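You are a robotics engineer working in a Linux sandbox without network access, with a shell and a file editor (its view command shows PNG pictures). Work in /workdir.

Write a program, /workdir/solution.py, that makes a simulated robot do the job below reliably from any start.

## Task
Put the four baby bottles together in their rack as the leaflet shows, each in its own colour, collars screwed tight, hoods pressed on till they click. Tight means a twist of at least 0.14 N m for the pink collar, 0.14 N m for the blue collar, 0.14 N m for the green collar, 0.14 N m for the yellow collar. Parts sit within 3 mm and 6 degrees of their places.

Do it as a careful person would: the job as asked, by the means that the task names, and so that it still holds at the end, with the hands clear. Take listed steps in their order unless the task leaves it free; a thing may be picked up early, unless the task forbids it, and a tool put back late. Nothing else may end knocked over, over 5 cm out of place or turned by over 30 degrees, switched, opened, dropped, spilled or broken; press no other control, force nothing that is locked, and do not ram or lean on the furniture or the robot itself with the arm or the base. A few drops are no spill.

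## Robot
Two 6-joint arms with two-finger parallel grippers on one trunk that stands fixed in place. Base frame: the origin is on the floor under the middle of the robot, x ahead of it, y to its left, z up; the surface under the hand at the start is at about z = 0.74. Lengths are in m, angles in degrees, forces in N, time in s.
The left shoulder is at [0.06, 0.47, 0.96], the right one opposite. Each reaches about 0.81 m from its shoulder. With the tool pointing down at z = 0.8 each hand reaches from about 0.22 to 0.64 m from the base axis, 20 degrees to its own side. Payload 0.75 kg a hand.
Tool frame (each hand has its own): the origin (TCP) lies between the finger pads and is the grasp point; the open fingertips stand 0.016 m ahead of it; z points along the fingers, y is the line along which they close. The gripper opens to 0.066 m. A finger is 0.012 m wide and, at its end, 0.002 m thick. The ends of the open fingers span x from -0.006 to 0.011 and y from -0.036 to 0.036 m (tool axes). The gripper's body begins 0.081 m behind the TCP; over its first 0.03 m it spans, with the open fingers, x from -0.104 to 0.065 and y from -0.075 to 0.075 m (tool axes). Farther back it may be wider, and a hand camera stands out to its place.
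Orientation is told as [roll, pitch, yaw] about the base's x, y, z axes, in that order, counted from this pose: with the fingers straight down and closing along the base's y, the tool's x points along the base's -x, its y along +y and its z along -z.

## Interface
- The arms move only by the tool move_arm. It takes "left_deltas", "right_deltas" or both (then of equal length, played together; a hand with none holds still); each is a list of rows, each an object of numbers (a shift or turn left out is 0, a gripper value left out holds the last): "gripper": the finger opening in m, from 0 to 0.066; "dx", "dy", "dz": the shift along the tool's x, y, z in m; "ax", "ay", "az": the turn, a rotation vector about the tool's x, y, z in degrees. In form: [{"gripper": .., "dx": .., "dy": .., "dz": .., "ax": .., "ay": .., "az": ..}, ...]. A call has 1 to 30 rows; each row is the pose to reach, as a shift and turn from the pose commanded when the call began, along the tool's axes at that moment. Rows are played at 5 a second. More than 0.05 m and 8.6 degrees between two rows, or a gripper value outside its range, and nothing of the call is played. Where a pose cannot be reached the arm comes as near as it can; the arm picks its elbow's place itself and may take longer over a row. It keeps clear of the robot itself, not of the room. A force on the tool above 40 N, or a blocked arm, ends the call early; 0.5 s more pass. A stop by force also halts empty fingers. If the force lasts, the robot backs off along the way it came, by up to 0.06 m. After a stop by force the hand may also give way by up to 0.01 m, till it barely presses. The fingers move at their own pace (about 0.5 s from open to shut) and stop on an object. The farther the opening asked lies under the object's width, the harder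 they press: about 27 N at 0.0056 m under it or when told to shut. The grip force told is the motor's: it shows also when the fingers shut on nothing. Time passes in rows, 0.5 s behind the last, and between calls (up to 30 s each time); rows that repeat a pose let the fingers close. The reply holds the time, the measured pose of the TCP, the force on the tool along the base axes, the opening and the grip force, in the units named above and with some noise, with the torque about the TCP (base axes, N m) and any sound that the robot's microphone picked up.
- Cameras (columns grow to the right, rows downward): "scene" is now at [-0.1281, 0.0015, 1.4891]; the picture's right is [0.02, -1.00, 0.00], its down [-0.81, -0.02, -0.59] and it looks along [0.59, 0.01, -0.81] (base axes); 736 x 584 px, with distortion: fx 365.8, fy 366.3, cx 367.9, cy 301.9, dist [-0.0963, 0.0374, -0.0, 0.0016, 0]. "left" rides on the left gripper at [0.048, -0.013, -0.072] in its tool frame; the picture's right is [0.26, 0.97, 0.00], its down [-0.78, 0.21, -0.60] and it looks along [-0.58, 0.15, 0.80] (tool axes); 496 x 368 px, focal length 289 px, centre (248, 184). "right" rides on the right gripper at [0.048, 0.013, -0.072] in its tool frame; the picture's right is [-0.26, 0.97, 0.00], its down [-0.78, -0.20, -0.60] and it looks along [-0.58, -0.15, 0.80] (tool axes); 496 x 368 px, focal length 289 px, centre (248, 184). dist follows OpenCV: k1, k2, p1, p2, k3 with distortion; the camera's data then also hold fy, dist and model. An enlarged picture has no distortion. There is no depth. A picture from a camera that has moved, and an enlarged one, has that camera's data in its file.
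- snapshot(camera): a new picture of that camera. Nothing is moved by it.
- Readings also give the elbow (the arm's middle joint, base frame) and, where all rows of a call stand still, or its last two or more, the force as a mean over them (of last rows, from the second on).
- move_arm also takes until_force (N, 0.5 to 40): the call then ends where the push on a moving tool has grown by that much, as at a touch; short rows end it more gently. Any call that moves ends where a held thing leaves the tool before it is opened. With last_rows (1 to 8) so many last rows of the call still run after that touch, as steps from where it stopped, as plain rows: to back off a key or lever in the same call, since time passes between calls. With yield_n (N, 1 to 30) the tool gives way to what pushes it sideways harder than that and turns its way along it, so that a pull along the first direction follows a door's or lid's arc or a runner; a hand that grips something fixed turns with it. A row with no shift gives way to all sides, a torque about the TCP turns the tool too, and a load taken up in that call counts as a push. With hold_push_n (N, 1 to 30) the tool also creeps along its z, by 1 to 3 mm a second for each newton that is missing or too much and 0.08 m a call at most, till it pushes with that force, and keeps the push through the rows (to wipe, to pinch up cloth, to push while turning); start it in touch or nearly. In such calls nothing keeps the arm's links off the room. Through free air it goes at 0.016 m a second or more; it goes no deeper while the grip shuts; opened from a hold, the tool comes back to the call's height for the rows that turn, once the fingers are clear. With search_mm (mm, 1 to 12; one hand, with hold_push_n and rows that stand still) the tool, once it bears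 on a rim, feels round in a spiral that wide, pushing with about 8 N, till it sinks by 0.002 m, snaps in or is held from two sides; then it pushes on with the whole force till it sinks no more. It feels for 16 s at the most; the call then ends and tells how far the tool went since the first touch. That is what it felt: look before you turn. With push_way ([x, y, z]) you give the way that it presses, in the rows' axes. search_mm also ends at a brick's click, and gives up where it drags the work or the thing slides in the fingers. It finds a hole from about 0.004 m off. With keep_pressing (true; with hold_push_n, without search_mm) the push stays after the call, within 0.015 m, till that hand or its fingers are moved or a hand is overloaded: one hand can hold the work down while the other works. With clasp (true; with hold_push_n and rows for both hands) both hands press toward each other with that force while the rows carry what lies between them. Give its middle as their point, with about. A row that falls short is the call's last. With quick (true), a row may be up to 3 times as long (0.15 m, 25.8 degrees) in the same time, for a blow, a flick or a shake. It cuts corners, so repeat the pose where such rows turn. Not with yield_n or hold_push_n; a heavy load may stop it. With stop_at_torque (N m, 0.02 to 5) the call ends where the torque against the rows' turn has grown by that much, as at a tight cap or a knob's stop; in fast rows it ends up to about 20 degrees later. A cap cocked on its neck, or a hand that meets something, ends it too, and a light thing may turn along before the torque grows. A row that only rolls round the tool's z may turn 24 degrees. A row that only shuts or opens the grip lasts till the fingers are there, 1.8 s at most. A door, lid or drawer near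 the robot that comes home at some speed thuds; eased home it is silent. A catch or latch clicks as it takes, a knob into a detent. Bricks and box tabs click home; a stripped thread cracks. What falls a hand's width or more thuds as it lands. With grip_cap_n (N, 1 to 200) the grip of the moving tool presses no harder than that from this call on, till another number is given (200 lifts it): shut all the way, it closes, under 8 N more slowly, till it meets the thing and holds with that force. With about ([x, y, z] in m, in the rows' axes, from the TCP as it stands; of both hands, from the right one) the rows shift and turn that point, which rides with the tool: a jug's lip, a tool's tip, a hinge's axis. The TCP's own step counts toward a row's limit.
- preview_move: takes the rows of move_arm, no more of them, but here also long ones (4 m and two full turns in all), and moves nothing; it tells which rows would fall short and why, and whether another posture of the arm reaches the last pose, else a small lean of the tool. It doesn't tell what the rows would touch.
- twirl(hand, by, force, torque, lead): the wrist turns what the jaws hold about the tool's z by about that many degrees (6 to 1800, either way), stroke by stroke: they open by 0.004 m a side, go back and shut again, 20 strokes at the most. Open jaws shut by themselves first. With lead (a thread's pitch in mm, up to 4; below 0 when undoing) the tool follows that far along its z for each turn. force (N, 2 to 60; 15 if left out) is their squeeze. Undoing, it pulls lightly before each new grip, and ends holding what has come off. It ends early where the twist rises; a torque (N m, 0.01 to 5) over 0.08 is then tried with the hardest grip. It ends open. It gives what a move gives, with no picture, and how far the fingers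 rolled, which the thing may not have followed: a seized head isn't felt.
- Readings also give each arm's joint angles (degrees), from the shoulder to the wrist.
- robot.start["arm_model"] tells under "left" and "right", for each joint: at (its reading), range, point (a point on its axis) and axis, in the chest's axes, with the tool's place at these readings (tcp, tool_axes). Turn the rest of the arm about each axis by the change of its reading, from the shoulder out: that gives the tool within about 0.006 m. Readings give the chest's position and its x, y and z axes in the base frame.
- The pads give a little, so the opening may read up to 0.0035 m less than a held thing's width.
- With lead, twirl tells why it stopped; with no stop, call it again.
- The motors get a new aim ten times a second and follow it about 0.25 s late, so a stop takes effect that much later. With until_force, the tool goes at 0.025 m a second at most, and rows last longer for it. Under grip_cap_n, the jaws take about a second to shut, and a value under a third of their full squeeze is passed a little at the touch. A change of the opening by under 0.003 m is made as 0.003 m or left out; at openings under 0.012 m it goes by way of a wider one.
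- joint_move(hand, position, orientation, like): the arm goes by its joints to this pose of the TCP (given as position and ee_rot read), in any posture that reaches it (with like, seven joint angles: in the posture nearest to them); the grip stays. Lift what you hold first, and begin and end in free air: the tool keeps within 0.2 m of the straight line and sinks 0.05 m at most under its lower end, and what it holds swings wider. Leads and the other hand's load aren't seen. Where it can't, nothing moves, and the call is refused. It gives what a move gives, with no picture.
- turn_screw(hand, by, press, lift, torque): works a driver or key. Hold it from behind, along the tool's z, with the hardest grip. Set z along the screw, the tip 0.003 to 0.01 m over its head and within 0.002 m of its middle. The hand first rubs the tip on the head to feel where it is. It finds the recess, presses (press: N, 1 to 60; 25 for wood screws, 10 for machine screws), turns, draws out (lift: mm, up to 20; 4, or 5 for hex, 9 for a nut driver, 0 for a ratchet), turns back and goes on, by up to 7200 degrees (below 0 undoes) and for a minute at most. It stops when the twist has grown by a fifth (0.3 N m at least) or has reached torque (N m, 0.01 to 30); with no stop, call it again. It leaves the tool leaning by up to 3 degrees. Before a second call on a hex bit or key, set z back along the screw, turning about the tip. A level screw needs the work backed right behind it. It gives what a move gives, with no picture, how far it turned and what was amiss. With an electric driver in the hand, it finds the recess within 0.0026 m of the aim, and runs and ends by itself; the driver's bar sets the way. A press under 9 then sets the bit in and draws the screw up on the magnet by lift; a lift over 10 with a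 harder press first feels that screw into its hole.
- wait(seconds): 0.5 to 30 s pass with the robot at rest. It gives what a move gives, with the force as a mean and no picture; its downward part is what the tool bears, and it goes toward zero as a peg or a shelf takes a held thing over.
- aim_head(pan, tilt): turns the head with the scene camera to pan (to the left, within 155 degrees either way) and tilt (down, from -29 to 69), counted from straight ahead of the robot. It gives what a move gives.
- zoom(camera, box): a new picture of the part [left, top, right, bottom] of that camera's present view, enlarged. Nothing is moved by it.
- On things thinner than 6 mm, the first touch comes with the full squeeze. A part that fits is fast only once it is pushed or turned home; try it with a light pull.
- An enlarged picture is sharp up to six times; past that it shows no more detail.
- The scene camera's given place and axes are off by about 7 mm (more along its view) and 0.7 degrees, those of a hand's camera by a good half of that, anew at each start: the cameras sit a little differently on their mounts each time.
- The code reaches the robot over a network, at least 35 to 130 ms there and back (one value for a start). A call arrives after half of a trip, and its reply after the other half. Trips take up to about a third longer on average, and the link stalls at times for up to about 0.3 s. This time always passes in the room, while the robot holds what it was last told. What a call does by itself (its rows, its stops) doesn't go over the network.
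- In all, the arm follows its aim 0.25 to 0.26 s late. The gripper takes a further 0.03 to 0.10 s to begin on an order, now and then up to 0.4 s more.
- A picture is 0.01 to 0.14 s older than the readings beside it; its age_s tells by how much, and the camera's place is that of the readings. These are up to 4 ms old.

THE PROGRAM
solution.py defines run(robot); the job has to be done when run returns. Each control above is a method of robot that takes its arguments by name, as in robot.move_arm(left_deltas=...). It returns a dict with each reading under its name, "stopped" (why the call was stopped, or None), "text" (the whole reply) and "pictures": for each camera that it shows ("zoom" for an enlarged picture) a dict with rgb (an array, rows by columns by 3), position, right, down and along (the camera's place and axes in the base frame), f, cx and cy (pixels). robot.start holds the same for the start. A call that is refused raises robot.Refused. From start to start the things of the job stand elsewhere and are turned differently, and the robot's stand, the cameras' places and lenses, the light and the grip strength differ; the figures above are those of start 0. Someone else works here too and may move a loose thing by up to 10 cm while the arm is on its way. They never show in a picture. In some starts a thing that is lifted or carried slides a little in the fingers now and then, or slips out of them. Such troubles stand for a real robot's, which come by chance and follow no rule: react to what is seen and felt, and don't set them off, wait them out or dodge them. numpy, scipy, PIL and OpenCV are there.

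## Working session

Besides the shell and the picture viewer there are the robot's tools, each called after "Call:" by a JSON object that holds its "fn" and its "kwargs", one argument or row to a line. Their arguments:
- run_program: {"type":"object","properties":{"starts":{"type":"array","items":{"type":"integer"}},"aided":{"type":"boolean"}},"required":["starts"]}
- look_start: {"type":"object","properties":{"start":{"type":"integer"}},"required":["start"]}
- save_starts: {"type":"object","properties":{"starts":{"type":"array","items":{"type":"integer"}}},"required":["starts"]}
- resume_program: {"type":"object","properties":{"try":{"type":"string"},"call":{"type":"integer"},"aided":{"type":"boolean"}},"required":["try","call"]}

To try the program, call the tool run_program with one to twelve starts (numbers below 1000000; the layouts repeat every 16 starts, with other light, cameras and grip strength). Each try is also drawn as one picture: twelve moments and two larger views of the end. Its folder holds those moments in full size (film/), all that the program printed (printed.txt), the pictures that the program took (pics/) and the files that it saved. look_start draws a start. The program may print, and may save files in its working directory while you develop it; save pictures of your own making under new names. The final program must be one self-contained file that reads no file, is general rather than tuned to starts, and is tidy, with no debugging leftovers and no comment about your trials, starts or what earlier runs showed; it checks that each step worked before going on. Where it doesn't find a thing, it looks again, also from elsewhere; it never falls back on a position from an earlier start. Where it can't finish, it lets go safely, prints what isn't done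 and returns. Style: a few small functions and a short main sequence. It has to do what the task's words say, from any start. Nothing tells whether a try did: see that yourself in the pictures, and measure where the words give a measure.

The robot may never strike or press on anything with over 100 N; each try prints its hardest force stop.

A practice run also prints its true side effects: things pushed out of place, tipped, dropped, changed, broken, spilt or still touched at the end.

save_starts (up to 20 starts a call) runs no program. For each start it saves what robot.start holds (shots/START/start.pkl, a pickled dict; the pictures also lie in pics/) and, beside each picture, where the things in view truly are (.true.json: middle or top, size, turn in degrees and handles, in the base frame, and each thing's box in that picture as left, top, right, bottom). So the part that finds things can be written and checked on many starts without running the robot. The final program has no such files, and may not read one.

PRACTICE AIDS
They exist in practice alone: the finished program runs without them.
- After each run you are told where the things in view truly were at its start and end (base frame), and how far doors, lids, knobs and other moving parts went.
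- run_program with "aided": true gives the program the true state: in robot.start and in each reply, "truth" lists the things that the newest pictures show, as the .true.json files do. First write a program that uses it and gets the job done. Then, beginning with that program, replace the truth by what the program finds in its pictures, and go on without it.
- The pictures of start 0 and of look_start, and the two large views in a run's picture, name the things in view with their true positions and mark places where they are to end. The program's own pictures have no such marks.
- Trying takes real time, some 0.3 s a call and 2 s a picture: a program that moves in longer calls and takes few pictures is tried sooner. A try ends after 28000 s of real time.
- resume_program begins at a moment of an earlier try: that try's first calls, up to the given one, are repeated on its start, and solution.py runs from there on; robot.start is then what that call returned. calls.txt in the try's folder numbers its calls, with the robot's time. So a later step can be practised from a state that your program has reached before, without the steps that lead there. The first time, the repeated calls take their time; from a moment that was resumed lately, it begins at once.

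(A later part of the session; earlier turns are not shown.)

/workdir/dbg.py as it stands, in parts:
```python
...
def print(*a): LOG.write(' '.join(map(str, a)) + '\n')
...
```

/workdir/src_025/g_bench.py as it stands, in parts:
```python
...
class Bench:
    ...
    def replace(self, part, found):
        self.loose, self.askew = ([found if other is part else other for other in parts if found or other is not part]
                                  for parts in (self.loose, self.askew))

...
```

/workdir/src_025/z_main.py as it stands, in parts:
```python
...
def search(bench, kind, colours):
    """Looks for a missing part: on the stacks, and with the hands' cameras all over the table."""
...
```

```bash
cd /workdir && cat > t50.py <<'E'
import re,sys,glob
for f in sorted(sum((glob.glob(f'runs/{r}_*/log.txt') for r in sys.argv[1:]),[])):
    print(f)
    cur=[]
    for l in open(f):
        if ' strokes ' in l:
            if cur: print('  ',' '.join(cur))
            cur=[' '.join(l.split()[3:]).replace(' collar','')+':']
        m=re.search(r' turn +(\d+) (\d+) \[.*?\] (\S+) \[.*?\] \[(.*?)\] (\S+) (\S+)',l)
        if m: cur.append(f"{float(m[3])*100:.0f}" + (f"({float(m[4].split()[2]):.0f})" if m[2]!='12' else '') + ('!' if m[6]=='0' else ''))
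        if ' stroke ' in l: cur.append('|')
    print('  ',' '.join(cur))
E
python3 t50.py 024 025
```

```text
runs/024_start19/log.txt
   blue right 0 240: 3 15 17 3 7 8 | 6 |
runs/024_start20/log.txt
   yellow right 0 240: 9 7 0 5 1 -1 | 9 2 4 -0 5 4 | 6(28) 15(28) 22(28) 18(22) 22(20) 18(19) |
   blue right 0 240: 4 5 7 3 2 2 | 5 6 6 8 5 4 | 3(27) 20(28) 19(28) 26(21) |
   pink left 0 240: 5 4 3 2 4 1 | 5 6 4 2 3 5 | 6(25) 19(26) 27(29) |
   green left 0 240: 6 4 2 4 5 9 | 6 2 4 1 5 4 | 4(26) 19(28) 25(27) 21(19) 20(18) 19(18) |
runs/024_start22/log.txt
   yellow right 0 240: 4 3 2 1 1 -2 | 4 4 4 3 3 2 | 5(28) 15(28) 21(30) 22(21) 18(19) 20(21) |
   green left 0 240: 2 5 1 3 6 0 | 7 -1 7 2 -2 1 | 1(26) 20(27) 26(26) |
   blue right 0 240: 4 6 5 3 3 1 | | 3 4 4 2 4 3 | 4(27) 22(28) 21(27) 19(22) 18(20) 19(21) |
   pink left 0 240: 3 7 5 -1 1 -1 | 5 2 5 2 2 2 | 0(26) 23(26) 21(26) 20(18) 21(15) 14(16) |
runs/024_start46/log.txt
   green right 5 120: 7 12 10 | 6 6 7 | 0 2 4 | 2 6 7 | 6(17) 4(24) 9(22) | 7(22) 24(25) 26(25) |
   pink right 0 240: -1 4 3 6 7 6 | 9 2 2 3 5 5 | 3(26) 21(27) 18(28) 24(23) 21(20) 18(20) |
   blue left 0 240: 5 5 7 5 4 5 | 9 10 7 8 8 8 | 7(26) 23(26) 30(31) |
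   yellow left 5 160: 6 3 5 8 | 3 4 4 4 | 7 4 10 11 | 1(-0)! | 21(18) 16(16) 30(23) |
runs/025_start31/log.txt
   yellow right 0 240: 5 4 5 4 2 9 | 9 3 8 3 6 2 | 5(25) 28(26) |
   green left 0 240: 2 6 7 6 6 8 | 6 5 5 3 7 3 | 15(26) 23(26) 27(24) |
   blue right 5 120: 1 4 6 | 2 8 5 | 6 6 6 | 3 6 7 | -0(0)! | 18(18) 25(21) 21(24) |
   pink left 5 160: 3 4 6 4 | 6 6 4 3 | 2 4 6 4 | 4(19) 24(21) 29(25) |
runs/025_start34/log.txt
   yellow right 0 240: 5 5 -2 2 6 -0 | 7 4 4 2 3 5 | 5(26) 27(28) |
   blue right 0 240: 3 9 3 8 4 8 | 4 1 3 4 7 6 | 1(26) 22(28) 28(30) |
   green left 0 240: 9 3 9 -2 1 6 | 6 7 2 2 3 4 | 6(26) 17(24) 30(25) |
   pink left 0 240: 5 10 4 2 4 2 | 4 3 6 5 1 -2 | 2(25) 19(27) 22(26) 16(19) 24(20) 21(21) |
runs/025_start35/log.txt
   blue right 0 240: 1 2 6 2 0 -1 | 8 9 3 5 3 3 | 4(27) 24(29) 22(27) 19(20) 22(18) 19(18) |
   green left 0 240: 8 6 5 2 0 3 | 8 1 3 3 0 2 | 7(26) 25(26) 30(26) |
   yellow right 0 240: 6 3 2 4 2 5 | 2 1 4 4 5 5 | 3(30) 18(27) 22(28) 21(20) 19(19) 25(22) |
   pink left 0 240: 5 7 2 5 6 1 | 6 1 6 3 -0 3 | 7(25) 25(25) 26(24) |
runs/025_start39/log.txt
   yellow right 0 240: 7 2 2 4 7 4 | 10 2 4 6 2 -0 | 5(26) 27(25) |
   blue right 0 240: 7 7 6 2 3 6 | 5 8 5 6 7 8 | 6(25) 24(24) 27(23) |
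   green left 0 240: 5 7 11 1 3 1 | 8 3 1 7 6 3 | 10(26) 22(27) 28(28) |
   pink left 0 240: 8 7 4 1 7 6 | 6 3 3 5 5 6 | 2(26) 23(25) 30(36) |
```

Call:
{"fn": "run_program", "kwargs": {
  "starts": [44,37,43,36,40,41,145,42]
}}

```text
start 44: the program ran to its end; ended at 1509 s after 1097 calls; force stops 1, the hardest at 40 N; side effects: none; picture: runs/026_start44/film.png
truly, at the start (base frame, m): bottle rack middle [0.606, 0.048, 0.754], turned -74.0 degrees; pink feeding bottle middle [0.634, 0.22, 0.793], turned -121.0 degrees; vent tube middle [0.584, -0.428, 0.752], turned -166.0 degrees; teat middle [0.457, -0.273, 0.765], turned -90.0 degrees; blue feeding bottle middle [0.525, 0.347, 0.793], turned -99.0 degrees; vent tube middle [0.673, -0.19, 0.782], turned -90.0 degrees; teat middle [0.529, -0.19, 0.765], turned -90.0 degrees; green feeding bottle middle [0.638, 0.39, 0.793], turned -71.0 degrees; vent tube middle [0.673, -0.308, 0.756], turned 175.0 degrees; teat middle [0.541, -0.342, 0.765], turned 15.0 degrees; yellow feeding bottle middle [0.636, 0.305, 0.793], turned -46.0 degrees; vent tube middle [0.601, -0.273, 0.782], turned -90.0 degrees; teat middle [0.61, -0.333, 0.765], turned -124.0 degrees; pink collar middle [0.466, -0.436, 0.749], turned 88.0 degrees; pink hood middle [0.448, 0.395, 0.769], turned -91.0 degrees; blue collar middle [0.601, -0.19, 0.753], turned -90.0 degrees
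truly, at the end (base frame, m): bottle rack middle [0.453, 0.002, 0.754], turned -89.0 degrees; pink feeding bottle middle [0.497, 0.047, 0.798], turned 176.0 degrees; blue feeding bottle middle [0.498, -0.042, 0.798], turned -154.0 degrees; green feeding bottle middle [0.407, 0.045, 0.798], turned -126.0 degrees; yellow feeding bottle middle [0.408, -0.043, 0.798], turned 98.0 degrees; pink collar middle [0.497, 0.047, 0.845], turned -158.0 degrees; pink hood middle [0.497, 0.047, 0.874], turned -121.0 degrees; blue collar middle [0.498, -0.042, 0.845], turned 113.0 degrees; blue hood middle [0.498, -0.042, 0.874], turned -136.0 degrees; green collar middle [0.407, 0.045, 0.845], turned 73.0 degrees; green hood middle [0.407, 0.045, 0.874], turned -91.0 degrees; yellow collar middle [0.408, -0.043, 0.845], turned -83.0 degrees; yellow hood middle [0.408, -0.043, 0.874], turned -136.0 degrees

start 37: the program ran to its end; ended at 1557 s after 1119 calls; force stops 1, the hardest at 40 N; side effects: none; picture: runs/026_start37/film.png
truly, at the start (base frame, m): bottle rack middle [0.563, 0.028, 0.754], turned -91.0 degrees; pink feeding bottle middle [0.66, 0.222, 0.793], turned -120.0 degrees; vent tube middle [0.668, -0.352, 0.782], turned -93.0 degrees; teat middle [0.448, -0.242, 0.765], turned -50.0 degrees; blue feeding bottle middle [0.549, 0.349, 0.793], turned 170.0 degrees; vent tube middle [0.709, -0.224, 0.757], turned 132.0 degrees; teat middle [0.533, -0.179, 0.765], turned -93.0 degrees; green feeding bottle middle [0.686, 0.394, 0.793], turned 92.0 degrees; vent tube middle [0.71, -0.283, 0.756], turned -91.0 degrees; teat middle [0.524, -0.344, 0.765], turned -93.0 degrees; yellow feeding bottle middle [0.66, 0.307, 0.793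], turned -45.0 degrees; vent tube middle [0.62, -0.3, 0.756], turned -91.0 degrees; teat middle [0.653, -0.432, 0.761], turned -48.0 degrees; pink collar middle [0.452, -0.34, 0.753], turned -93.0 degrees; pink hood middle [0.473, 0.406, 0.769], turned -104.0 degrees; blue collar middle [0.605, -0.183, 0.753], turned -93.0 degrees
truly, at the end (base frame, m): bottle rack middle [0.455, 0.006, 0.754], turned -89.0 degrees; pink feeding bottle middle [0.499, 0.051, 0.798], turned 110.0 degrees; blue feeding bottle middle [0.5, -0.038, 0.798], turned 133.0 degrees; green feeding bottle middle [0.41, 0.05, 0.798], turned -3.0 degrees; yellow feeding bottle middle [0.41, -0.04, 0.798], turned -100.0 degrees; pink collar middle [0.499, 0.051, 0.845], turned 23.0 degrees; pink hood middle [0.499, 0.051, 0.874], turned -134.0 degrees; blue collar middle [0.5, -0.038, 0.845], turned 111.0 degrees; blue hood middle [0.5, -0.038, 0.874], turned -135.0 degrees; green collar middle [0.41, 0.05, 0.845], turned 55.0 degrees; green hood middle [0.41, 0.05, 0.874], turned -90.0 degrees; yellow collar middle [0.41, -0.04, 0.845], turned 76.0 degrees; yellow hood middle [0.41, -0.04, 0.874], turned -134.0 degrees

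start 43: the program ran to its end; ended at 1481 s after 1134 calls; force stops 0; side effects: none; picture: runs/026_start43/film.png
truly, at the start (base frame, m): bottle rack middle [0.583, 0.099, 0.754], turned -72.0 degrees; pink feeding bottle middle [0.66, 0.272, 0.793], turned -120.0 degrees; vent tube middle [0.651, -0.37, 0.768], turned 111.0 degrees; teat middle [0.459, -0.22, 0.765], turned -91.0 degrees; blue feeding bottle middle [0.565, 0.407, 0.793], turned 29.0 degrees; vent tube middle [0.676, -0.14, 0.782], turned -91.0 degrees; teat middle [0.532, -0.138, 0.765], turned -91.0 degrees; green feeding bottle middle [0.66, 0.442, 0.793], turned -70.0 degrees; vent tube middle [0.675, -0.223, 0.782], turned -91.0 degrees; teat middle [0.539, -0.328, 0.765], turned 121.0 degrees; yellow feeding bottle middle [0.66, 0.357, 0.793], turned -45.0 degrees; vent tube middle [0.613, -0.26, 0.756], turned -7.0 degrees; teat middle [0.546, -0.406, 0.761], turned 114.0 degrees; pink collar middle [0.458, -0.303, 0.753], turned -91.0 degrees; pink hood middle [0.458, 0.458, 0.769], turned 82.0 degrees; blue collar middle [0.604, -0.139, 0.753], turned -91.0 degrees
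truly, at the end (base frame, m): bottle rack middle [0.458, 0.021, 0.754], turned -86.0 degrees; pink feeding bottle middle [0.5, 0.068, 0.798], turned 144.0 degrees; blue feeding bottle middle [0.505, -0.021, 0.798], turned -146.0 degrees; green feeding bottle middle [0.409, 0.063, 0.798], turned 48.0 degrees; yellow feeding bottle middle [0.416, -0.027, 0.798], turned 90.0 degrees; pink collar middle [0.5, 0.068, 0.845], turned 35.0 degrees; pink hood middle [0.5, 0.068, 0.874], turned 38.0 degrees; blue collar middle [0.505, -0.021, 0.845], turned -10.0 degrees; blue hood middle [0.505, -0.021, 0.874], turned -135.0 degrees; green collar middle [0.409, 0.063, 0.845], turned -108.0 degrees; green hood middle [0.409, 0.063, 0.874], turned -90.0 degrees; yellow collar middle [0.416, -0.027, 0.845], turned -80.0 degrees; yellow hood middle [0.416, -0.027, 0.874], turned -113.0 degrees; bottle tray middle [0.565, 0.357, 0.745], turned -90.0 degrees

start 36: the program ran to its end; ended at 1519 s after 1129 calls; force stops 0; side effects: none; picture: runs/026_start36/film.png
truly, at the start (base frame, m): bottle rack middle [0.441, 0.097, 0.754], turned -87.0 degrees; pink feeding bottle middle [0.56, 0.272, 0.793], turned -120.0 degrees; vent tube middle [0.544, -0.352, 0.755], turned 173.0 degrees; teat middle [0.357, -0.223, 0.765], turned -90.0 degrees; blue feeding bottle middle [0.464, 0.396, 0.793], turned -75.0 degrees; vent tube middle [0.573, -0.14, 0.782], turned -90.0 degrees; teat middle [0.429, -0.14, 0.765], turned -90.0 degrees; green feeding bottle middle [0.56, 0.442, 0.793], turned -70.0 degrees; vent tube middle [0.591, -0.254, 0.772], turned 150.0 degrees; teat middle [0.44, -0.382, 0.761], turned 55.0 degrees; yellow feeding bottle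 middle [0.56, 0.357, 0.793], turned -45.0 degrees; vent tube middle [0.501, -0.223, 0.782], turned -90.0 degrees; teat middle [0.501, -0.306, 0.765], turned -90.0 degrees; pink collar middle [0.348, -0.324, 0.753], turned 171.0 degrees; pink hood middle [0.37, 0.442, 0.769], turned -90.0 degrees; blue collar middle [0.501, -0.14, 0.753], turned -90.0 degrees
truly, at the end (base frame, m): bottle rack middle [0.353, 0.009, 0.754], turned -89.0 degrees; pink feeding bottle middle [0.397, 0.054, 0.798], turned -7.0 degrees; blue feeding bottle middle [0.399, -0.036, 0.798], turned -52.0 degrees; green feeding bottle middle [0.307, 0.053, 0.798], turned -177.0 degrees; yellow feeding bottle middle [0.309, -0.038, 0.798], turned -171.0 degrees; pink collar middle [0.397, 0.054, 0.845], turned -153.0 degrees; pink hood middle [0.397, 0.054, 0.874], turned -133.0 degrees; blue collar middle [0.399, -0.036, 0.845], turned 160.0 degrees; blue hood middle [0.399, -0.036, 0.874], turned -121.0 degrees; green collar middle [0.307, 0.053, 0.845], turned 18.0 degrees; green hood middle [0.307, 0.053, 0.874], turned -89.0 degrees; yellow collar middle [0.309, -0.038, 0.845], turned 62.0 degrees; yellow hood middle [0.309, -0.038, 0.874], turned -150.0 degrees; bottle tray middle [0.465, 0.357, 0.745], turned -90.0 degrees

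start 40: the program ran to its end; ended at 1555 s after 1126 calls; force stops 0; side effects: none; picture: runs/026_start40/film.png
truly, at the start (base frame, m): bottle rack middle [0.497, 0.114, 0.754], turned -98.0 degrees; pink feeding bottle middle [0.56, 0.272, 0.793], turned -120.0 degrees; vent tube middle [0.466, -0.375, 0.768], turned 154.0 degrees; teat middle [0.342, -0.243, 0.765], turned 107.0 degrees; blue feeding bottle middle [0.465, 0.442, 0.793], turned -95.0 degrees; vent tube middle [0.588, -0.16, 0.756], turned -61.0 degrees; teat middle [0.431, -0.137, 0.765], turned -89.0 degrees; green feeding bottle middle [0.56, 0.442, 0.793], turned -70.0 degrees; vent tube middle [0.574, -0.249, 0.756], turned 131.0 degrees; teat middle [0.435, -0.303, 0.765], turned -89.0 degrees; yellow feeding bottle middle [0.56, 0.357, 0.793], turned -45.0 degrees; vent tube middle [0.505, -0.218, 0.782], turned -89.0 degrees; teat middle [0.565, -0.388, 0.761], turned 10.0 degrees; pink collar middle [0.371, -0.387, 0.749], turned 122.0 degrees; pink hood middle [0.37, 0.442, 0.769], turned -90.0 degrees; blue collar middle [0.503, -0.135, 0.753], turned -89.0 degrees
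truly, at the end (base frame, m): bottle rack middle [0.356, 0.013, 0.754], turned -90.0 degrees; pink feeding bottle middle [0.401, 0.058, 0.798], turned 170.0 degrees; blue feeding bottle middle [0.401, -0.03, 0.798], turned 154.0 degrees; green feeding bottle middle [0.31, 0.058, 0.798], turned -154.0 degrees; yellow feeding bottle middle [0.311, -0.032, 0.798], turned -167.0 degrees; pink collar middle [0.401, 0.058, 0.845], turned -53.0 degrees; pink hood middle [0.401, 0.058, 0.874], turned -136.0 degrees; blue collar middle [0.401, -0.03, 0.845], turned 40.0 degrees; blue hood middle [0.401, -0.03, 0.874], turned -120.0 degrees; green collar middle [0.31, 0.058, 0.845], turned 33.0 degrees; green hood middle [0.31, 0.058, 0.874], turned -135.0 degrees; yellow collar middle [0.311, -0.032, 0.845], turned 52.0 degrees; yellow hood middle [0.311, -0.032, 0.874], turned 51.0 degrees; bottle tray middle [0.465, 0.357, 0.745], turned -90.0 degrees; teat tray middle [0.458, -0.249, 0.765], turned -104.0 degrees

start 41: the program ran to its end; ended at 1499 s after 1019 calls; force stops 0; side effects: none; picture: runs/026_start41/film.png
truly, at the start (base frame, m): bottle rack middle [0.443, -0.042, 0.754], turned -101.0 degrees; pink feeding bottle middle [0.56, 0.122, 0.793], turned -120.0 degrees; vent tube middle [0.497, -0.432, 0.772], turned 87.0 degrees; teat middle [0.357, -0.373, 0.765], turned -90.0 degrees; blue feeding bottle middle [0.452, 0.308, 0.793], turned 141.0 degrees; vent tube middle [0.573, -0.29, 0.782], turned -90.0 degrees; teat middle [0.429, -0.29, 0.765], turned -90.0 degrees; green feeding bottle middle [0.584, 0.307, 0.793], turned -116.0 degrees; vent tube middle [0.538, -0.385, 0.756], turned 169.0 degrees; teat middle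 [0.585, -0.524, 0.761], turned -106.0 degrees; yellow feeding bottle middle [0.445, 0.212, 0.793], turned 6.0 degrees; vent tube middle [0.501, -0.373, 0.782], turned -90.0 degrees; teat middle [0.449, -0.535, 0.761], turned -140.0 degrees; pink collar middle [0.357, -0.456, 0.753], turned -90.0 degrees; pink hood middle [0.349, 0.303, 0.769], turned 179.0 degrees; blue collar middle [0.501, -0.29, 0.753], turned -90.0 degrees
truly, at the end (base frame, m): bottle rack middle [0.356, -0.034, 0.754], turned -90.0 degrees; pink feeding bottle middle [0.401, 0.011, 0.798], turned 134.0 degrees; blue feeding bottle middle [0.401, -0.08, 0.798], turned 36.0 degrees; green feeding bottle middle [0.311, 0.01, 0.798], turned 16.0 degrees; yellow feeding bottle middle [0.311, -0.08, 0.798], turned -53.0 degrees; pink collar middle [0.401, 0.011, 0.845], turned 91.0 degrees; pink hood middle [0.401, 0.011, 0.874], turned 149.0 degrees; blue collar middle [0.401, -0.08, 0.845], turned 65.0 degrees; blue hood middle [0.401, -0.08, 0.874], turned -107.0 degrees; green collar middle [0.311, 0.01, 0.845], turned -46.0 degrees; green hood middle [0.311, 0.01, 0.874], turned -90.0 degrees; yellow collar middle [0.311, -0.08, 0.845], turned 113.0 degrees; yellow hood middle [0.311, -0.08, 0.874], turned 166.0 degrees; teat tray middle [0.47, -0.374, 0.765], turned -89.0 degrees

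start 145: the program ran to its end; ended at 1566 s after 1088 calls; force stops 1, the hardest at 40 N; side effects: none; picture: runs/026_start145/film.png
truly, at the start (base frame, m): bottle rack middle [0.549, -0.005, 0.754], turned -88.0 degrees; pink feeding bottle middle [0.613, 0.166, 0.793], turned -121.0 degrees; vent tube middle [0.544, -0.376, 0.772], turned 6.0 degrees; teat middle [0.407, -0.323, 0.765], turned -90.0 degrees; blue feeding bottle middle [0.646, 0.417, 0.789], turned -76.0 degrees; vent tube middle [0.692, -0.234, 0.752], turned -142.0 degrees; teat middle [0.479, -0.24, 0.765], turned -90.0 degrees; green feeding bottle middle [0.577, 0.411, 0.789], turned 6.0 degrees; vent tube middle [0.623, -0.323, 0.782], turned -90.0 degrees; teat middle [0.492, -0.473, 0.761], turned 49.0 degrees; yellow feeding bottle middle [0.621, 0.259, 0.793], turned 14.0 degrees; vent tube middle [0.684, -0.299, 0.768], turned -103.0 degrees; teat middle [0.633, -0.478, 0.761], turned 3.0 degrees; pink collar middle [0.407, -0.406, 0.753], turned -90.0 degrees; pink hood middle [0.474, 0.415, 0.765], turned -12.0 degrees; blue collar middle [0.551, -0.24, 0.753], turned -90.0 degrees
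truly, at the end (base frame, m): bottle rack middle [0.404, 0.0, 0.754], turned -90.0 degrees; pink feeding bottle middle [0.449, 0.044, 0.798], turned -150.0 degrees; vent tube middle [0.449, -0.045, 0.833], turned 36.0 degrees; teat middle [0.407, -0.324, 0.765], turned -90.0 degrees; blue feeding bottle middle [0.449, -0.044, 0.798], turned -136.0 degrees; vent tube middle [0.529, -0.384, 0.772], turned 2.0 degrees; teat middle [0.479, -0.24, 0.765], turned -90.0 degrees; green feeding bottle middle [0.358, 0.044, 0.798], turned -54.0 degrees; vent tube middle [0.358, -0.045, 0.833], turned -29.0 degrees; teat middle [0.492, -0.473, 0.761], turned 49.0 degrees; yellow feeding bottle middle [0.358, -0.045, 0.798], turned -46.0 degrees; vent tube middle [0.358, 0.045, 0.833], turned -43.0 degrees; teat middle [0.633, -0.478, 0.761], turned 3.0 degrees; pink collar middle [0.408, -0.406, 0.753], turned -90.0 degrees; pink hood middle [0.474, 0.415, 0.765], turned -12.0 degrees; blue collar middle [0.551, -0.24, 0.753], turned -90.0 degrees

start 42: the program ran to its end; ended at 1383 s after 998 calls; force stops 0; side effects: none; picture: runs/026_start42/film.png
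truly, at the start (base frame, m): bottle rack middle [0.482, -0.039, 0.754], turned 79.0 degrees; pink feeding bottle middle [0.61, 0.122, 0.793], turned -120.0 degrees; vent tube middle [0.634, -0.52, 0.768], turned -153.0 degrees; teat middle [0.407, -0.373, 0.765], turned -90.0 degrees; blue feeding bottle middle [0.515, 0.292, 0.793], turned -95.0 degrees; vent tube middle [0.623, -0.29, 0.782], turned -90.0 degrees; teat middle [0.479, -0.29, 0.765], turned -90.0 degrees; green feeding bottle middle [0.61, 0.292, 0.793], turned -70.0 degrees; vent tube middle [0.623, -0.373, 0.782], turned -90.0 degrees; teat middle [0.412, -0.576, 0.761], turned -13.0 degrees; yellow feeding bottle middle [0.58, 0.203, 0.793], turned 17.0 degrees; vent tube middle [0.551, -0.373, 0.782], turned -90.0 degrees; teat middle [0.551, -0.456, 0.765], turned -90.0 degrees; pink collar middle [0.407, -0.456, 0.753], turned -90.0 degrees; pink hood middle [0.412, 0.307, 0.769], turned 107.0 degrees; blue collar middle [0.551, -0.29, 0.753], turned -90.0 degrees
truly, at the end (base frame, m): bottle rack middle [0.403, -0.031, 0.754], turned 89.0 degrees; pink feeding bottle middle [0.357, -0.076, 0.798], turned 110.0 degrees; blue feeding bottle middle [0.359, 0.014, 0.798], turned 39.0 degrees; green feeding bottle middle [0.448, -0.076, 0.798], turned -173.0 degrees; yellow feeding bottle middle [0.448, 0.013, 0.798], turned -32.0 degrees; pink collar middle [0.357, -0.076, 0.845], turned 58.0 degrees; pink hood middle [0.357, -0.076, 0.874], turned 97.0 degrees; blue collar middle [0.359, 0.014, 0.845], turned -40.0 degrees; blue hood middle [0.359, 0.014, 0.874], turned -120.0 degrees; green collar middle [0.448, -0.076, 0.845], turned 32.0 degrees; green hood middle [0.448, -0.076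, 0.874], turned -123.0 degrees; yellow collar middle [0.448, 0.013, 0.845], turned 87.0 degrees; yellow hood middle [0.448, 0.013, 0.874], turned -40.0 degrees; teat tray middle [0.515, -0.372, 0.765], turned -90.0 degrees
```

```bash
cd /workdir; grep -n "Trouble\|not done\|Traceback\|  !" runs/026_*/log.txt | grep -v snap | cut -c6-150 | sed 's/move_arm \[\] stopped in//'
```

```text
026_start145/log.txt:79:   !  row 5 (left hand): the held thing left the tool; the commanded pose is now the measured one
026_start145/log.txt:81:Trouble: the left arm was stopped on its way.
026_start145/log.txt:82:Trouble: the blue bottle slipped out.
026_start145/log.txt:152:Trouble: the vent is not where it was.
026_start145/log.txt:182:Trouble: the left hand does not get hold of the vent.
026_start145/log.txt:191:Trouble: the left hand does not get hold of the vent.
026_start145/log.txt:194:   !  row 9 (right hand): the force on the tool passed its limit at 40 N (the readings are from af
026_start145/log.txt:208:Trouble: the vent is no longer there.
026_start145/log.txt:217:Trouble: the vent is not where it was.
026_start145/log.txt:228:Trouble: the vent is no longer there.
026_start145/log.txt:237:Trouble: the vent is not where it was.
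026_start145/log.txt:252:Trouble: the vent is not where it was.
026_start145/log.txt:266:Trouble: the vent is not where it was.
026_start145/log.txt:280:Trouble: the vent is not where it was.
026_start145/log.txt:294:Trouble: the vent is not where it was.
026_start145/log.txt:308:Trouble: the vent is not where it was.
026_start145/log.txt:323:Trouble: the vent is not where it was.
026_start145/log.txt:337:Trouble: the vent is not where it was.
026_start145/log.txt:351:Trouble: the vent is not where it was.
026_start145/log.txt:365:Trouble: the vent is not where it was.
026_start145/log.txt:380:Trouble: the vent is not where it was.
026_start145/log.txt:394:Trouble: the vent is not where it was.
026_start145/log.txt:407:Trouble: the vent is not where it was.
026_start145/log.txt:414:Trouble: the vent is not where it was.
026_start145/log.txt:431:Trouble: the vent is not where it was.
026_start145/log.txt:448:Trouble: the vent is not where it was.
026_start145/log.txt:462:Trouble: the vent is not where it was.
026_start145/log.txt:476:Trouble: the vent is not where it was.
026_start145/log.txt:490:Trouble: the vent is not where it was.
026_start145/log.txt:505:Trouble: the vent is not where it was.
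026_start145/log.txt:522:Trouble: the vent is not where it was.
026_start145/log.txt:537:Trouble: the vent is not where it was.
026_start145/log.txt:546:Trouble: the vent is not where it was.
026_start145/log.txt:559:Trouble: the vent is not where it was.
026_start145/log.txt:564:Trouble: the vent is not where it was.
026_start145/log.txt:577:Trouble: the vent is not where it was.
026_start145/log.txt:582:Trouble: the vent is not where it was.
026_start145/log.txt:596:Trouble: the vent is not where it was.
026_start145/log.txt:599:pink: not done: no vent, no teat, no collar, no hood
026_start145/log.txt:600:blue: not done: no teat, no collar, no hood
026_start145/log.txt:601:green: not done: no teat, no collar, no hood
026_start145/log.txt:602:yellow: not done: no teat, no collar, no hood
026_start36/log.txt:176:Trouble: the fingers do not get hold of the teat.
026_start36/log.txt:185:Trouble: the fingers do not get hold of the teat.
026_start36/log.txt:209:Trouble: the fingers do not get hold of the teat.
026_start36/log.txt:218:Trouble: the fingers do not get hold of the teat.
026_start36/log.txt:227:Trouble: the fingers do not get hold of the teat.
026_start36/log.txt:389:Trouble: the fingers do not get hold of the green collar.
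026_start36/log.txt:399:Trouble: the pink collar slipped out.
026_start36/log.txt:457:   !  row 7 (left hand): the torque grew by the amount asked; the commanded pose is now the measure
026_start36/log.txt:467:Trouble: the fingers do not get hold of the green collar.
026_start37/log.txt:150:Trouble: the vent does not sit on the pink stack.
026_start37/log.txt:324:   !  row 1 (right hand): the held thing left the tool; the commanded pose is now the measured one
026_start37/log.txt:329:   !  row 3 (right hand): the held thing left the tool; the commanded pose is now the measured one
026_start37/log.txt:330:Trouble: the blue collar sits cocked.
026_start37/log.txt:499:   !  row 7 (left hand): the force on the tool passed its limit at 40 N (the readings are from afte
026_start40/log.txt:160:Trouble: the fingers do not get hold of the vent.
026_start40/log.txt:173:Trouble: the fingers do not get hold of the vent.
026_start40/log.txt:182:Trouble: the fingers do not get hold of the vent.
026_start40/log.txt:193:Trouble: the fingers do not get hold of the vent.
026_start40/log.txt:204:Trouble: the fingers do not get hold of the vent.
026_start40/log.txt:276:Trouble: the fingers do not get hold of the teat.
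026_start40/log.txt:452:Trouble: the pink collar slipped out.
026_start40/log.txt:462:Trouble: the pink collar slipped out.
026_start41/log.txt:36:Trouble: the blue ring is no longer there.
026_start41/log.txt:182:Trouble: the left hand does not get hold of the vent.
026_start41/log.txt:257:Trouble: the fingers do not get hold of the teat.
026_start41/log.txt:266:Trouble: the fingers do not get hold of the teat.
026_start42/log.txt:235:Trouble: the green collar is no longer there.
026_start43/log.txt:174:Trouble: the fingers do not get hold of the teat.
026_start43/log.txt:345:   !  row 5 (left hand): the torque grew by the amount asked; the commanded pose is now the measure
026_start43/log.txt:403:   !  row 3 (right hand): the held thing left the tool; the commanded pose is now the measured one
026_start43/log.txt:410:   !  row 8 (right hand): the torque grew by the amount asked; the commanded pose is now the measur
026_start43/log.txt:445:Trouble: the pink collar sits cocked.
026_start44/log.txt:44:Trouble: the green bottle is not where it was.
026_start44/log.txt:165:Trouble: the fingers do not get hold of the vent.
026_start44/log.txt:346:   !  row 5 (left hand): the force on the tool passed its limit at 40 N (the readings are from afte
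026_start44/log.txt:426:Trouble: the fingers do not get hold of the pink collar.
```

```bash
cd /workdir && sed -n '66,100p;140,270p' runs/026_start145/log.txt | cut -c1-190 | grep -v "track .* [0-9.]* $\|^==\|refine"
```

```text
167s c122 #38 locate yellow ring 0.8 [-0.306 0.154 -0.204] 
172s c125  above  [0.1 -0.5 26.3] 
176s c129 #39 down yellow bottle [0.674 0.254 -0.176] [3.1 -3.7 5.6] 
181s c134 #40 seat yellow bottle 0.69 0.79 [0.0 -1.3 0.1] 0 
185s c136 #41 examine blue bottle (0 0.741 0.77 1.00) [1.5 -0.6 -2.3] 
185s c136  plan blue bottle left 2.1 25 0.0376 25 
188s c139 #42 last blue bottle 0.97 [-0.857 0.026 0.408] 0.052 
192s c144  at  [0.511 -0.461 0.414] [-8.4 -0.1 0.2] 
195s c146  shut  0.0374 [0.819 -1.154 0.527] 
195s c147 #43 hold blue bottle 0.97 [-0.500 0.233 0.612] 0.96 [-1.7 0.1 1.0] [-0.045 0.885 -0.000] 0.0374 
   ! move_arm [] stopped in row 5 (left hand): the held thing left the tool; the commanded pose is now the measured one
   ? stopped in row 5 (left hand): the held thing left the tool; the commanded pose is now the measured one
Trouble: the left arm was stopped on its way.
Trouble: the blue bottle slipped out.
204s c156 #46 survey  18 of 18 4 
210s c158 #47 examine pink bottle (0 0.745 0.76 1.00) [-0.7 -0.5 2.3] 
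210s c158  plan pink bottle left 2.1 25 0.0376 25 
213s c161 #48 last pink bottle 0.96 [-0.441 -0.213 -0.250] 0.052 
216s c165  at  [0.272 -0.589 0.445] [-1.9 1.6 1.1] 
219s c167  shut  0.0374 [-0.119 -0.454 -0.670] 
219s c168 #49 hold pink bottle 0.87 [-0.035 0.068 0.360] 0.86 [2.2 -0.2 0.9] [-0.2 -2.5 0.0] 0.0374 
224s c171 #50 hold pink bottle 0.9 [0.107 -0.107 -0.005] 0.9 [1.6 -0.2 0.3] [-0.2 -1.7 0.0] 0.0374 
224s c171 #51 locate pink ring 0.82 [0.553 0.575 0.027] 
231s c174  above  [-0.1 0.3 25.3] 
234s c178 #52 down pink bottle [-0.041 0.576 0.320] [-0.7 2.7 7.1] 
239s c183 #53 seat pink bottle 0.9 1 [-0.507 0.095 0.024] 0.1 
329s c259  shut  0.0133 [-0.4 0.0 1.5] 
329s c260 #74 hold vent 1 [0.592 -0.178 0.678] 1 [-0.674 -0.188 0.231] [0.0 2.7 0.0] 0.0133 
335s c263 #75 hold vent 0.96 [-0.155 -0.251 -0.210] 0.95 [-0.113 -0.316 0.099] [-0.433 -0.787 0.000] 0.0133 
335s c263 #76 locate green bottle 0.59 [-0.421 -1.252 -0.136] 
341s c268  above  [0.3 -0.9 48.3] 
346s c272 #77 down vent [-0.371 0.115 -0.532] [2.4 5.1 9.1] 
350s c277 #78 seat vent 0.9 1 [-0.202 0.071 0.200] 1 
354s c279 #79 examine vent (0 0.743 0.00 0.00) [-8.6 -12.0 0.0] 
Trouble: the vent is not where it was.
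362s c286 #82 survey  14 of 14 4 
368s c288 #83 examine vent (0 0.754 0.98 1.00) (0 0.754 0.98 1.00) (0 0.751 0.99 0.58) (69 0.751 0.57 0.64) [1.2 1.6 0.4] 
368s c288  plan vent right 2.2 25 0.0144 25 
370s c291 #84 last vent 0.92 [0.059 0.101 0.266] 0.0281 
372s c293  at  [-0.165 1.120 -0.340] [-2.1 0.0 3.3] 
374s c295  shut  0.0135 [0.020 0.906 -0.133] 
374s c296 #85 hold vent 0.98 [0.273 -0.175 0.717] 1 [1.5 -0.2 1.2] [-0.0 -1.8 0.0] 0.0135 
380s c299 #86 hold vent 0.97 [-0.474 -0.325 -0.484] 0.98 [-0.601 -0.417 -0.992] [-0.3 1.5 -0.0] 0.0135 
380s c299 #87 locate yellow bottle 0.8 [0.5 -1.6 -0.1] 
386s c304  above  [0.8 1.2 48.1] 
391s c308 #88 down vent [0.366 0.199 -0.098] [1.1 3.1 9.6] 
395s c313 #89 seat vent 0.82 0.92 [-0.204 -0.714 0.133] 0.3 
400s c315 #90 examine vent (74 0.742 0.80 0.86) (0 0.754 0.13 0.30) (0 0.741 0.28 0.58) (63 0.740 0.74 0.86) [5.5 -1.2 -5.8] 
400s c315  plan vent right 36.4 26 0.0076 100 
403s c319 #91 last vent 0.7 [1.5 -0.5 -1.6] 0.0216 
406s c322  at  [-0.612 -0.042 0.001] [-10.6 -3.9 1.9] 
408s c324  shut  0.0067 [-0.3 0.3 2.9] 
408s c325 #92 hold vent 0 [-0.198 0.166 0.406] 0.5 [-0.9 0.6 8.0] [0.2 7.5 -0.0] 0.0067 
410s c326  meeting vent 0.9 107 10 112 [37.6 29.1 76.4 61.7 50.5 -83.3] [36.9 17.9 88.2 55.1 41.9 -19.6] 
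415s c328  track  [-13.9 -0.4 14.1 -3.2 -29.7] 0.24 0.08 MOVED 
415s c328 #93 hold vent 0 [0.9 -0.5 -1.8] 0 [12.3 -0.0 -14.0] [0.000 0.000 0.000] 0.0067 
421s c331 #94 offered vent 0.21 [-6.7 18.6 -6.1] [-2.0 0.6 -0.5] 
422s c333 #95 offered vent 0.14 [-12.3 29.3 -2.9] [-1.241 1.182 -0.632] 
Trouble: the left hand does not get hold of the vent.
434s c341 #98 survey  12 of 12 4 
434s c341  meeting vent -0.6 77 20 97 [38.0 29.2 76.7 55.7 50.6 -76.2] [40.3 23.5 70.7 34.4 54.9 -44.1] 
441s c343  track  [-8.6 -0.9 4.6 -2.2 -1.0] 0.44 0.51 MOVED 
441s c343 #99 hold vent 0 [0.000 0.000 0.000] 0 [-4.1 0.0 -5.9] [0.000 0.000 0.000] 0.0067 
447s c346 #100 offered vent 0 [10.1 6.6 -2.9] [0.021 0.010 -0.076] 
448s c348 #101 offered vent 0.07 [5.2 6.7 -2.1] [-2.8 2.3 -1.2] 
Trouble: the left hand does not get hold of the vent.
451s c352 #102 hold vent 0 [0.000 0.000 0.000] 0 [3.4 -0.0 3.4] [0.000 0.000 0.000] 0.0067 
   ! move_arm [] stopped in row 9 (right hand): the force on the tool passed its limit at 40 N (the readings are from after the stop); the commanded pose is now the measured one
   ? stops so far: 1, the hardest at 40 N
   ? stopped in row 9 (right hand): the force on the tool passed its limit at 40 N (the readings are from after the stop); the commanded pose is now the measured one
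462s c355  set down vent [0.557 -0.370 0.800] 66 
468s c362 #105 survey  13 of 13 4 
473s c364 #106 examine vent (0 0.754 0.16 0.34) (0 0.753 0.15 0.35) (96 0.757 0.86 0.61) [53.4 -24.6 -27.8] 
473s c364  plan vent right 26.8 6 0.0076 90 
476s c366 #107 examine vent (92 0.758 0.31 0.44) (0 0.754 0.23 0.39) (0 0.737 0.34 0.50) (64 0.739 0.75 0.87) [1.2 -4.1 -11.6] 
476s c366  plan vent right 10.3 29 0.0144 35 
483s c368 #108 examine vent (55 0.739 0.33 0.50) (0 0.752 0.29 0.35) (0 0.732 0.94 0.45) (60 0.739 0.33 0.51) [-10.2 5.2 2.5] 
483s c368  plan vent right 2.8 30 0.0144 30 
492s c372 #109 last vent 0.05 [1.4 0.2 0.4] 0.0281 
Trouble: the vent is no longer there.
498s c379 #112 survey  13 of 13 5 
502s c381 #113 examine vent (0 0.753 0.18 0.36) (0 0.754 0.21 0.35) (0 0.739 0.20 0.30) (80 0.749 0.49 0.65) [17.9 -16.5 -27.9] 
502s c381  plan vent right 27 10 0.037 90 
506s c383 #114 examine vent (97 0.763 0.34 0.41) (0 0.753 0.18 0.39) (0 0.741 0.17 0.37) (68 0.741 0.84 0.81) [33.7 -11.0 -7.2] 
506s c383  plan vent right 11.5 28 0.0144 40 
514s c386 #115 examine vent (59 0.740 0.39 0.49) (0 0.753 0.24 0.35) (0 0.734 0.86 0.43) (64 0.740 0.29 0.47) [-10.9 3.7 5.3] 
Trouble: the vent is not where it was.
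523s c393 #118 survey  13 of 13 4 
528s c395 #119 examine vent (0 0.753 0.17 0.33) (0 0.753 0.22 0.33) (97 0.759 0.78 0.63) [53.5 -24.6 -26.9] 
528s c395  plan vent right 26 3 0.0076 100 
531s c397 #120 examine vent (98 0.764 0.29 0.34) (0 0.750 0.29 0.42) (0 0.736 0.49 0.49) (62 0.738 0.54 0.59) [-1.2 -3.5 -11.8] 
531s c397  plan vent right 9.6 32 0.0144 30 
538s c399 #121 examine vent (55 0.741 0.33 0.52) (0 0.752 0.24 0.39) (0 0.734 0.84 0.45) (62 0.740 0.26 0.52) [-8.6 4.4 2.7] 
538s c399  plan vent right 2.8 30 0.0144 30 
547s c403 #122 last vent 0.1 [3.2 -1.6 0.7] 0.0281 
Trouble: the vent is no longer there.
553s c410 #125 survey  13 of 13 5 
558s c412 #126 examine vent (0 0.753 0.15 0.33) (0 0.753 0.15 0.35) (97 0.759 0.79 0.60) [52.1 -24.2 -26.8] 
558s c412  plan vent right 26.4 3 0.0076 100 
561s c414 #127 examine vent (95 0.762 0.34 0.37) (0 0.752 0.24 0.41) (0 0.736 0.47 0.48) (67 0.742 0.40 0.65) [-3.1 -6.4 -10.3] 
561s c414  plan vent right 10.8 22 0.0144 45 
568s c416 #128 examine vent (52 0.741 0.25 0.45) (0 0.752 0.27 0.35) (0 0.731 0.95 0.42) (56 0.741 0.36 0.45) [-6.4 6.9 2.0] 
Trouble: the vent is not where it was.
576s c423 #131 survey  12 of 13 4 
583s c426 #132 seat vent 0 0.1 [3.0 -1.5 0.0] 0 
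586s c428 #133 seat vent 0 0.1 [3.0 -1.5 0.0] 0 
588s c430 #134 search  
591s c432 #135 search  
593s c434 #136 search  
595s c436 #137 search  
600s c439 #138 search  
605s c441 #139 examine vent (0 0.753 0.16 0.13) (0 0.753 0.20 0.31) (88 0.753 0.85 0.76) [32.0 -34.1 -27.8] 
605s c441  plan vent right 26.2 2 0.0076 90 
608s c443 #140 examine vent (87 0.756 0.29 0.40) (0 0.753 0.29 0.41) (0 0.737 0.39 0.48) (65 0.743 0.34 0.57) [-7.0 -5.1 -6.5] 
Trouble: the vent is not where it was.
614s c450 #143 survey  12 of 13 5 
621s c453 #144 seat vent 0 0.1 [3.0 -1.5 0.0] 0 
623s c455 #145 seat vent 0 0.1 [3.0 -1.5 0.0] 0 
626s c457 #146 search  
629s c459 #147 search  
631s c461 #148 search  
633s c463 #149 search  
638s c466 #150 search  
641s c468 #151 search  
646s c470 #152 examine vent (55 0.740 0.36 0.45) (0 0.752 0.23 0.35) (0 0.733 0.82 0.42) (60 0.739 0.27 0.47) [-12.2 10.4 5.6] 
Trouble: the vent is not where it was.
654s c477 #155 survey  12 of 13 4 
661s c480 #156 seat vent 0 0.1 [3.0 -1.5 0.0] 0 
```

```bash
cd /workdir && cat show.py; python3 show.py 026_start145 90,91,92,93,94,102,106,107,108 3 496
```

```text
"""show.py RUN 3,5-8,tag cols width [crop]: montage of noted views with outlines -> v/a.png"""
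from dev import *
D=run_data(sys.argv[1]); ids=[]
for p in sys.argv[2].split(','):
    if p[0].isdigit(): a=p.split('-'); ids+=range(int(a[0]),int(a[-1])+1)
    else: ids+=[i for i,s in enumerate(D['shots']) if s['tag']==p]
w=int(sys.argv[4]) if len(sys.argv)>4 else 400; ims=[]
for i in ids:
    v=shot_view(D['shots'][i])
    if len(sys.argv)>5 and len(v.parts)==1:
        c=v.pixel(v.parts[0].middle); h=int(v.scale(v.parts[0].middle)*float(sys.argv[5])/2); s=w/(2*h)
        im=draw(v,v.parts,s); M=np.float32([[1,0,w/2-c[0]*s],[0,1,w*3/8-c[1]*s]]); ims.append(cv2.warpAffine(im,M,(w,w*3//4)))
    else: ims.append(cv2.resize(draw(v,v.parts,w/v.size[0],gap=.003),(w,w*3//4)))
montage(ims,'v/a.png',int(sys.argv[3]) if len(sys.argv)>3 else 4,labels=[f'{i} {D["shots"][i]["tag"]}' for i in ids])
```

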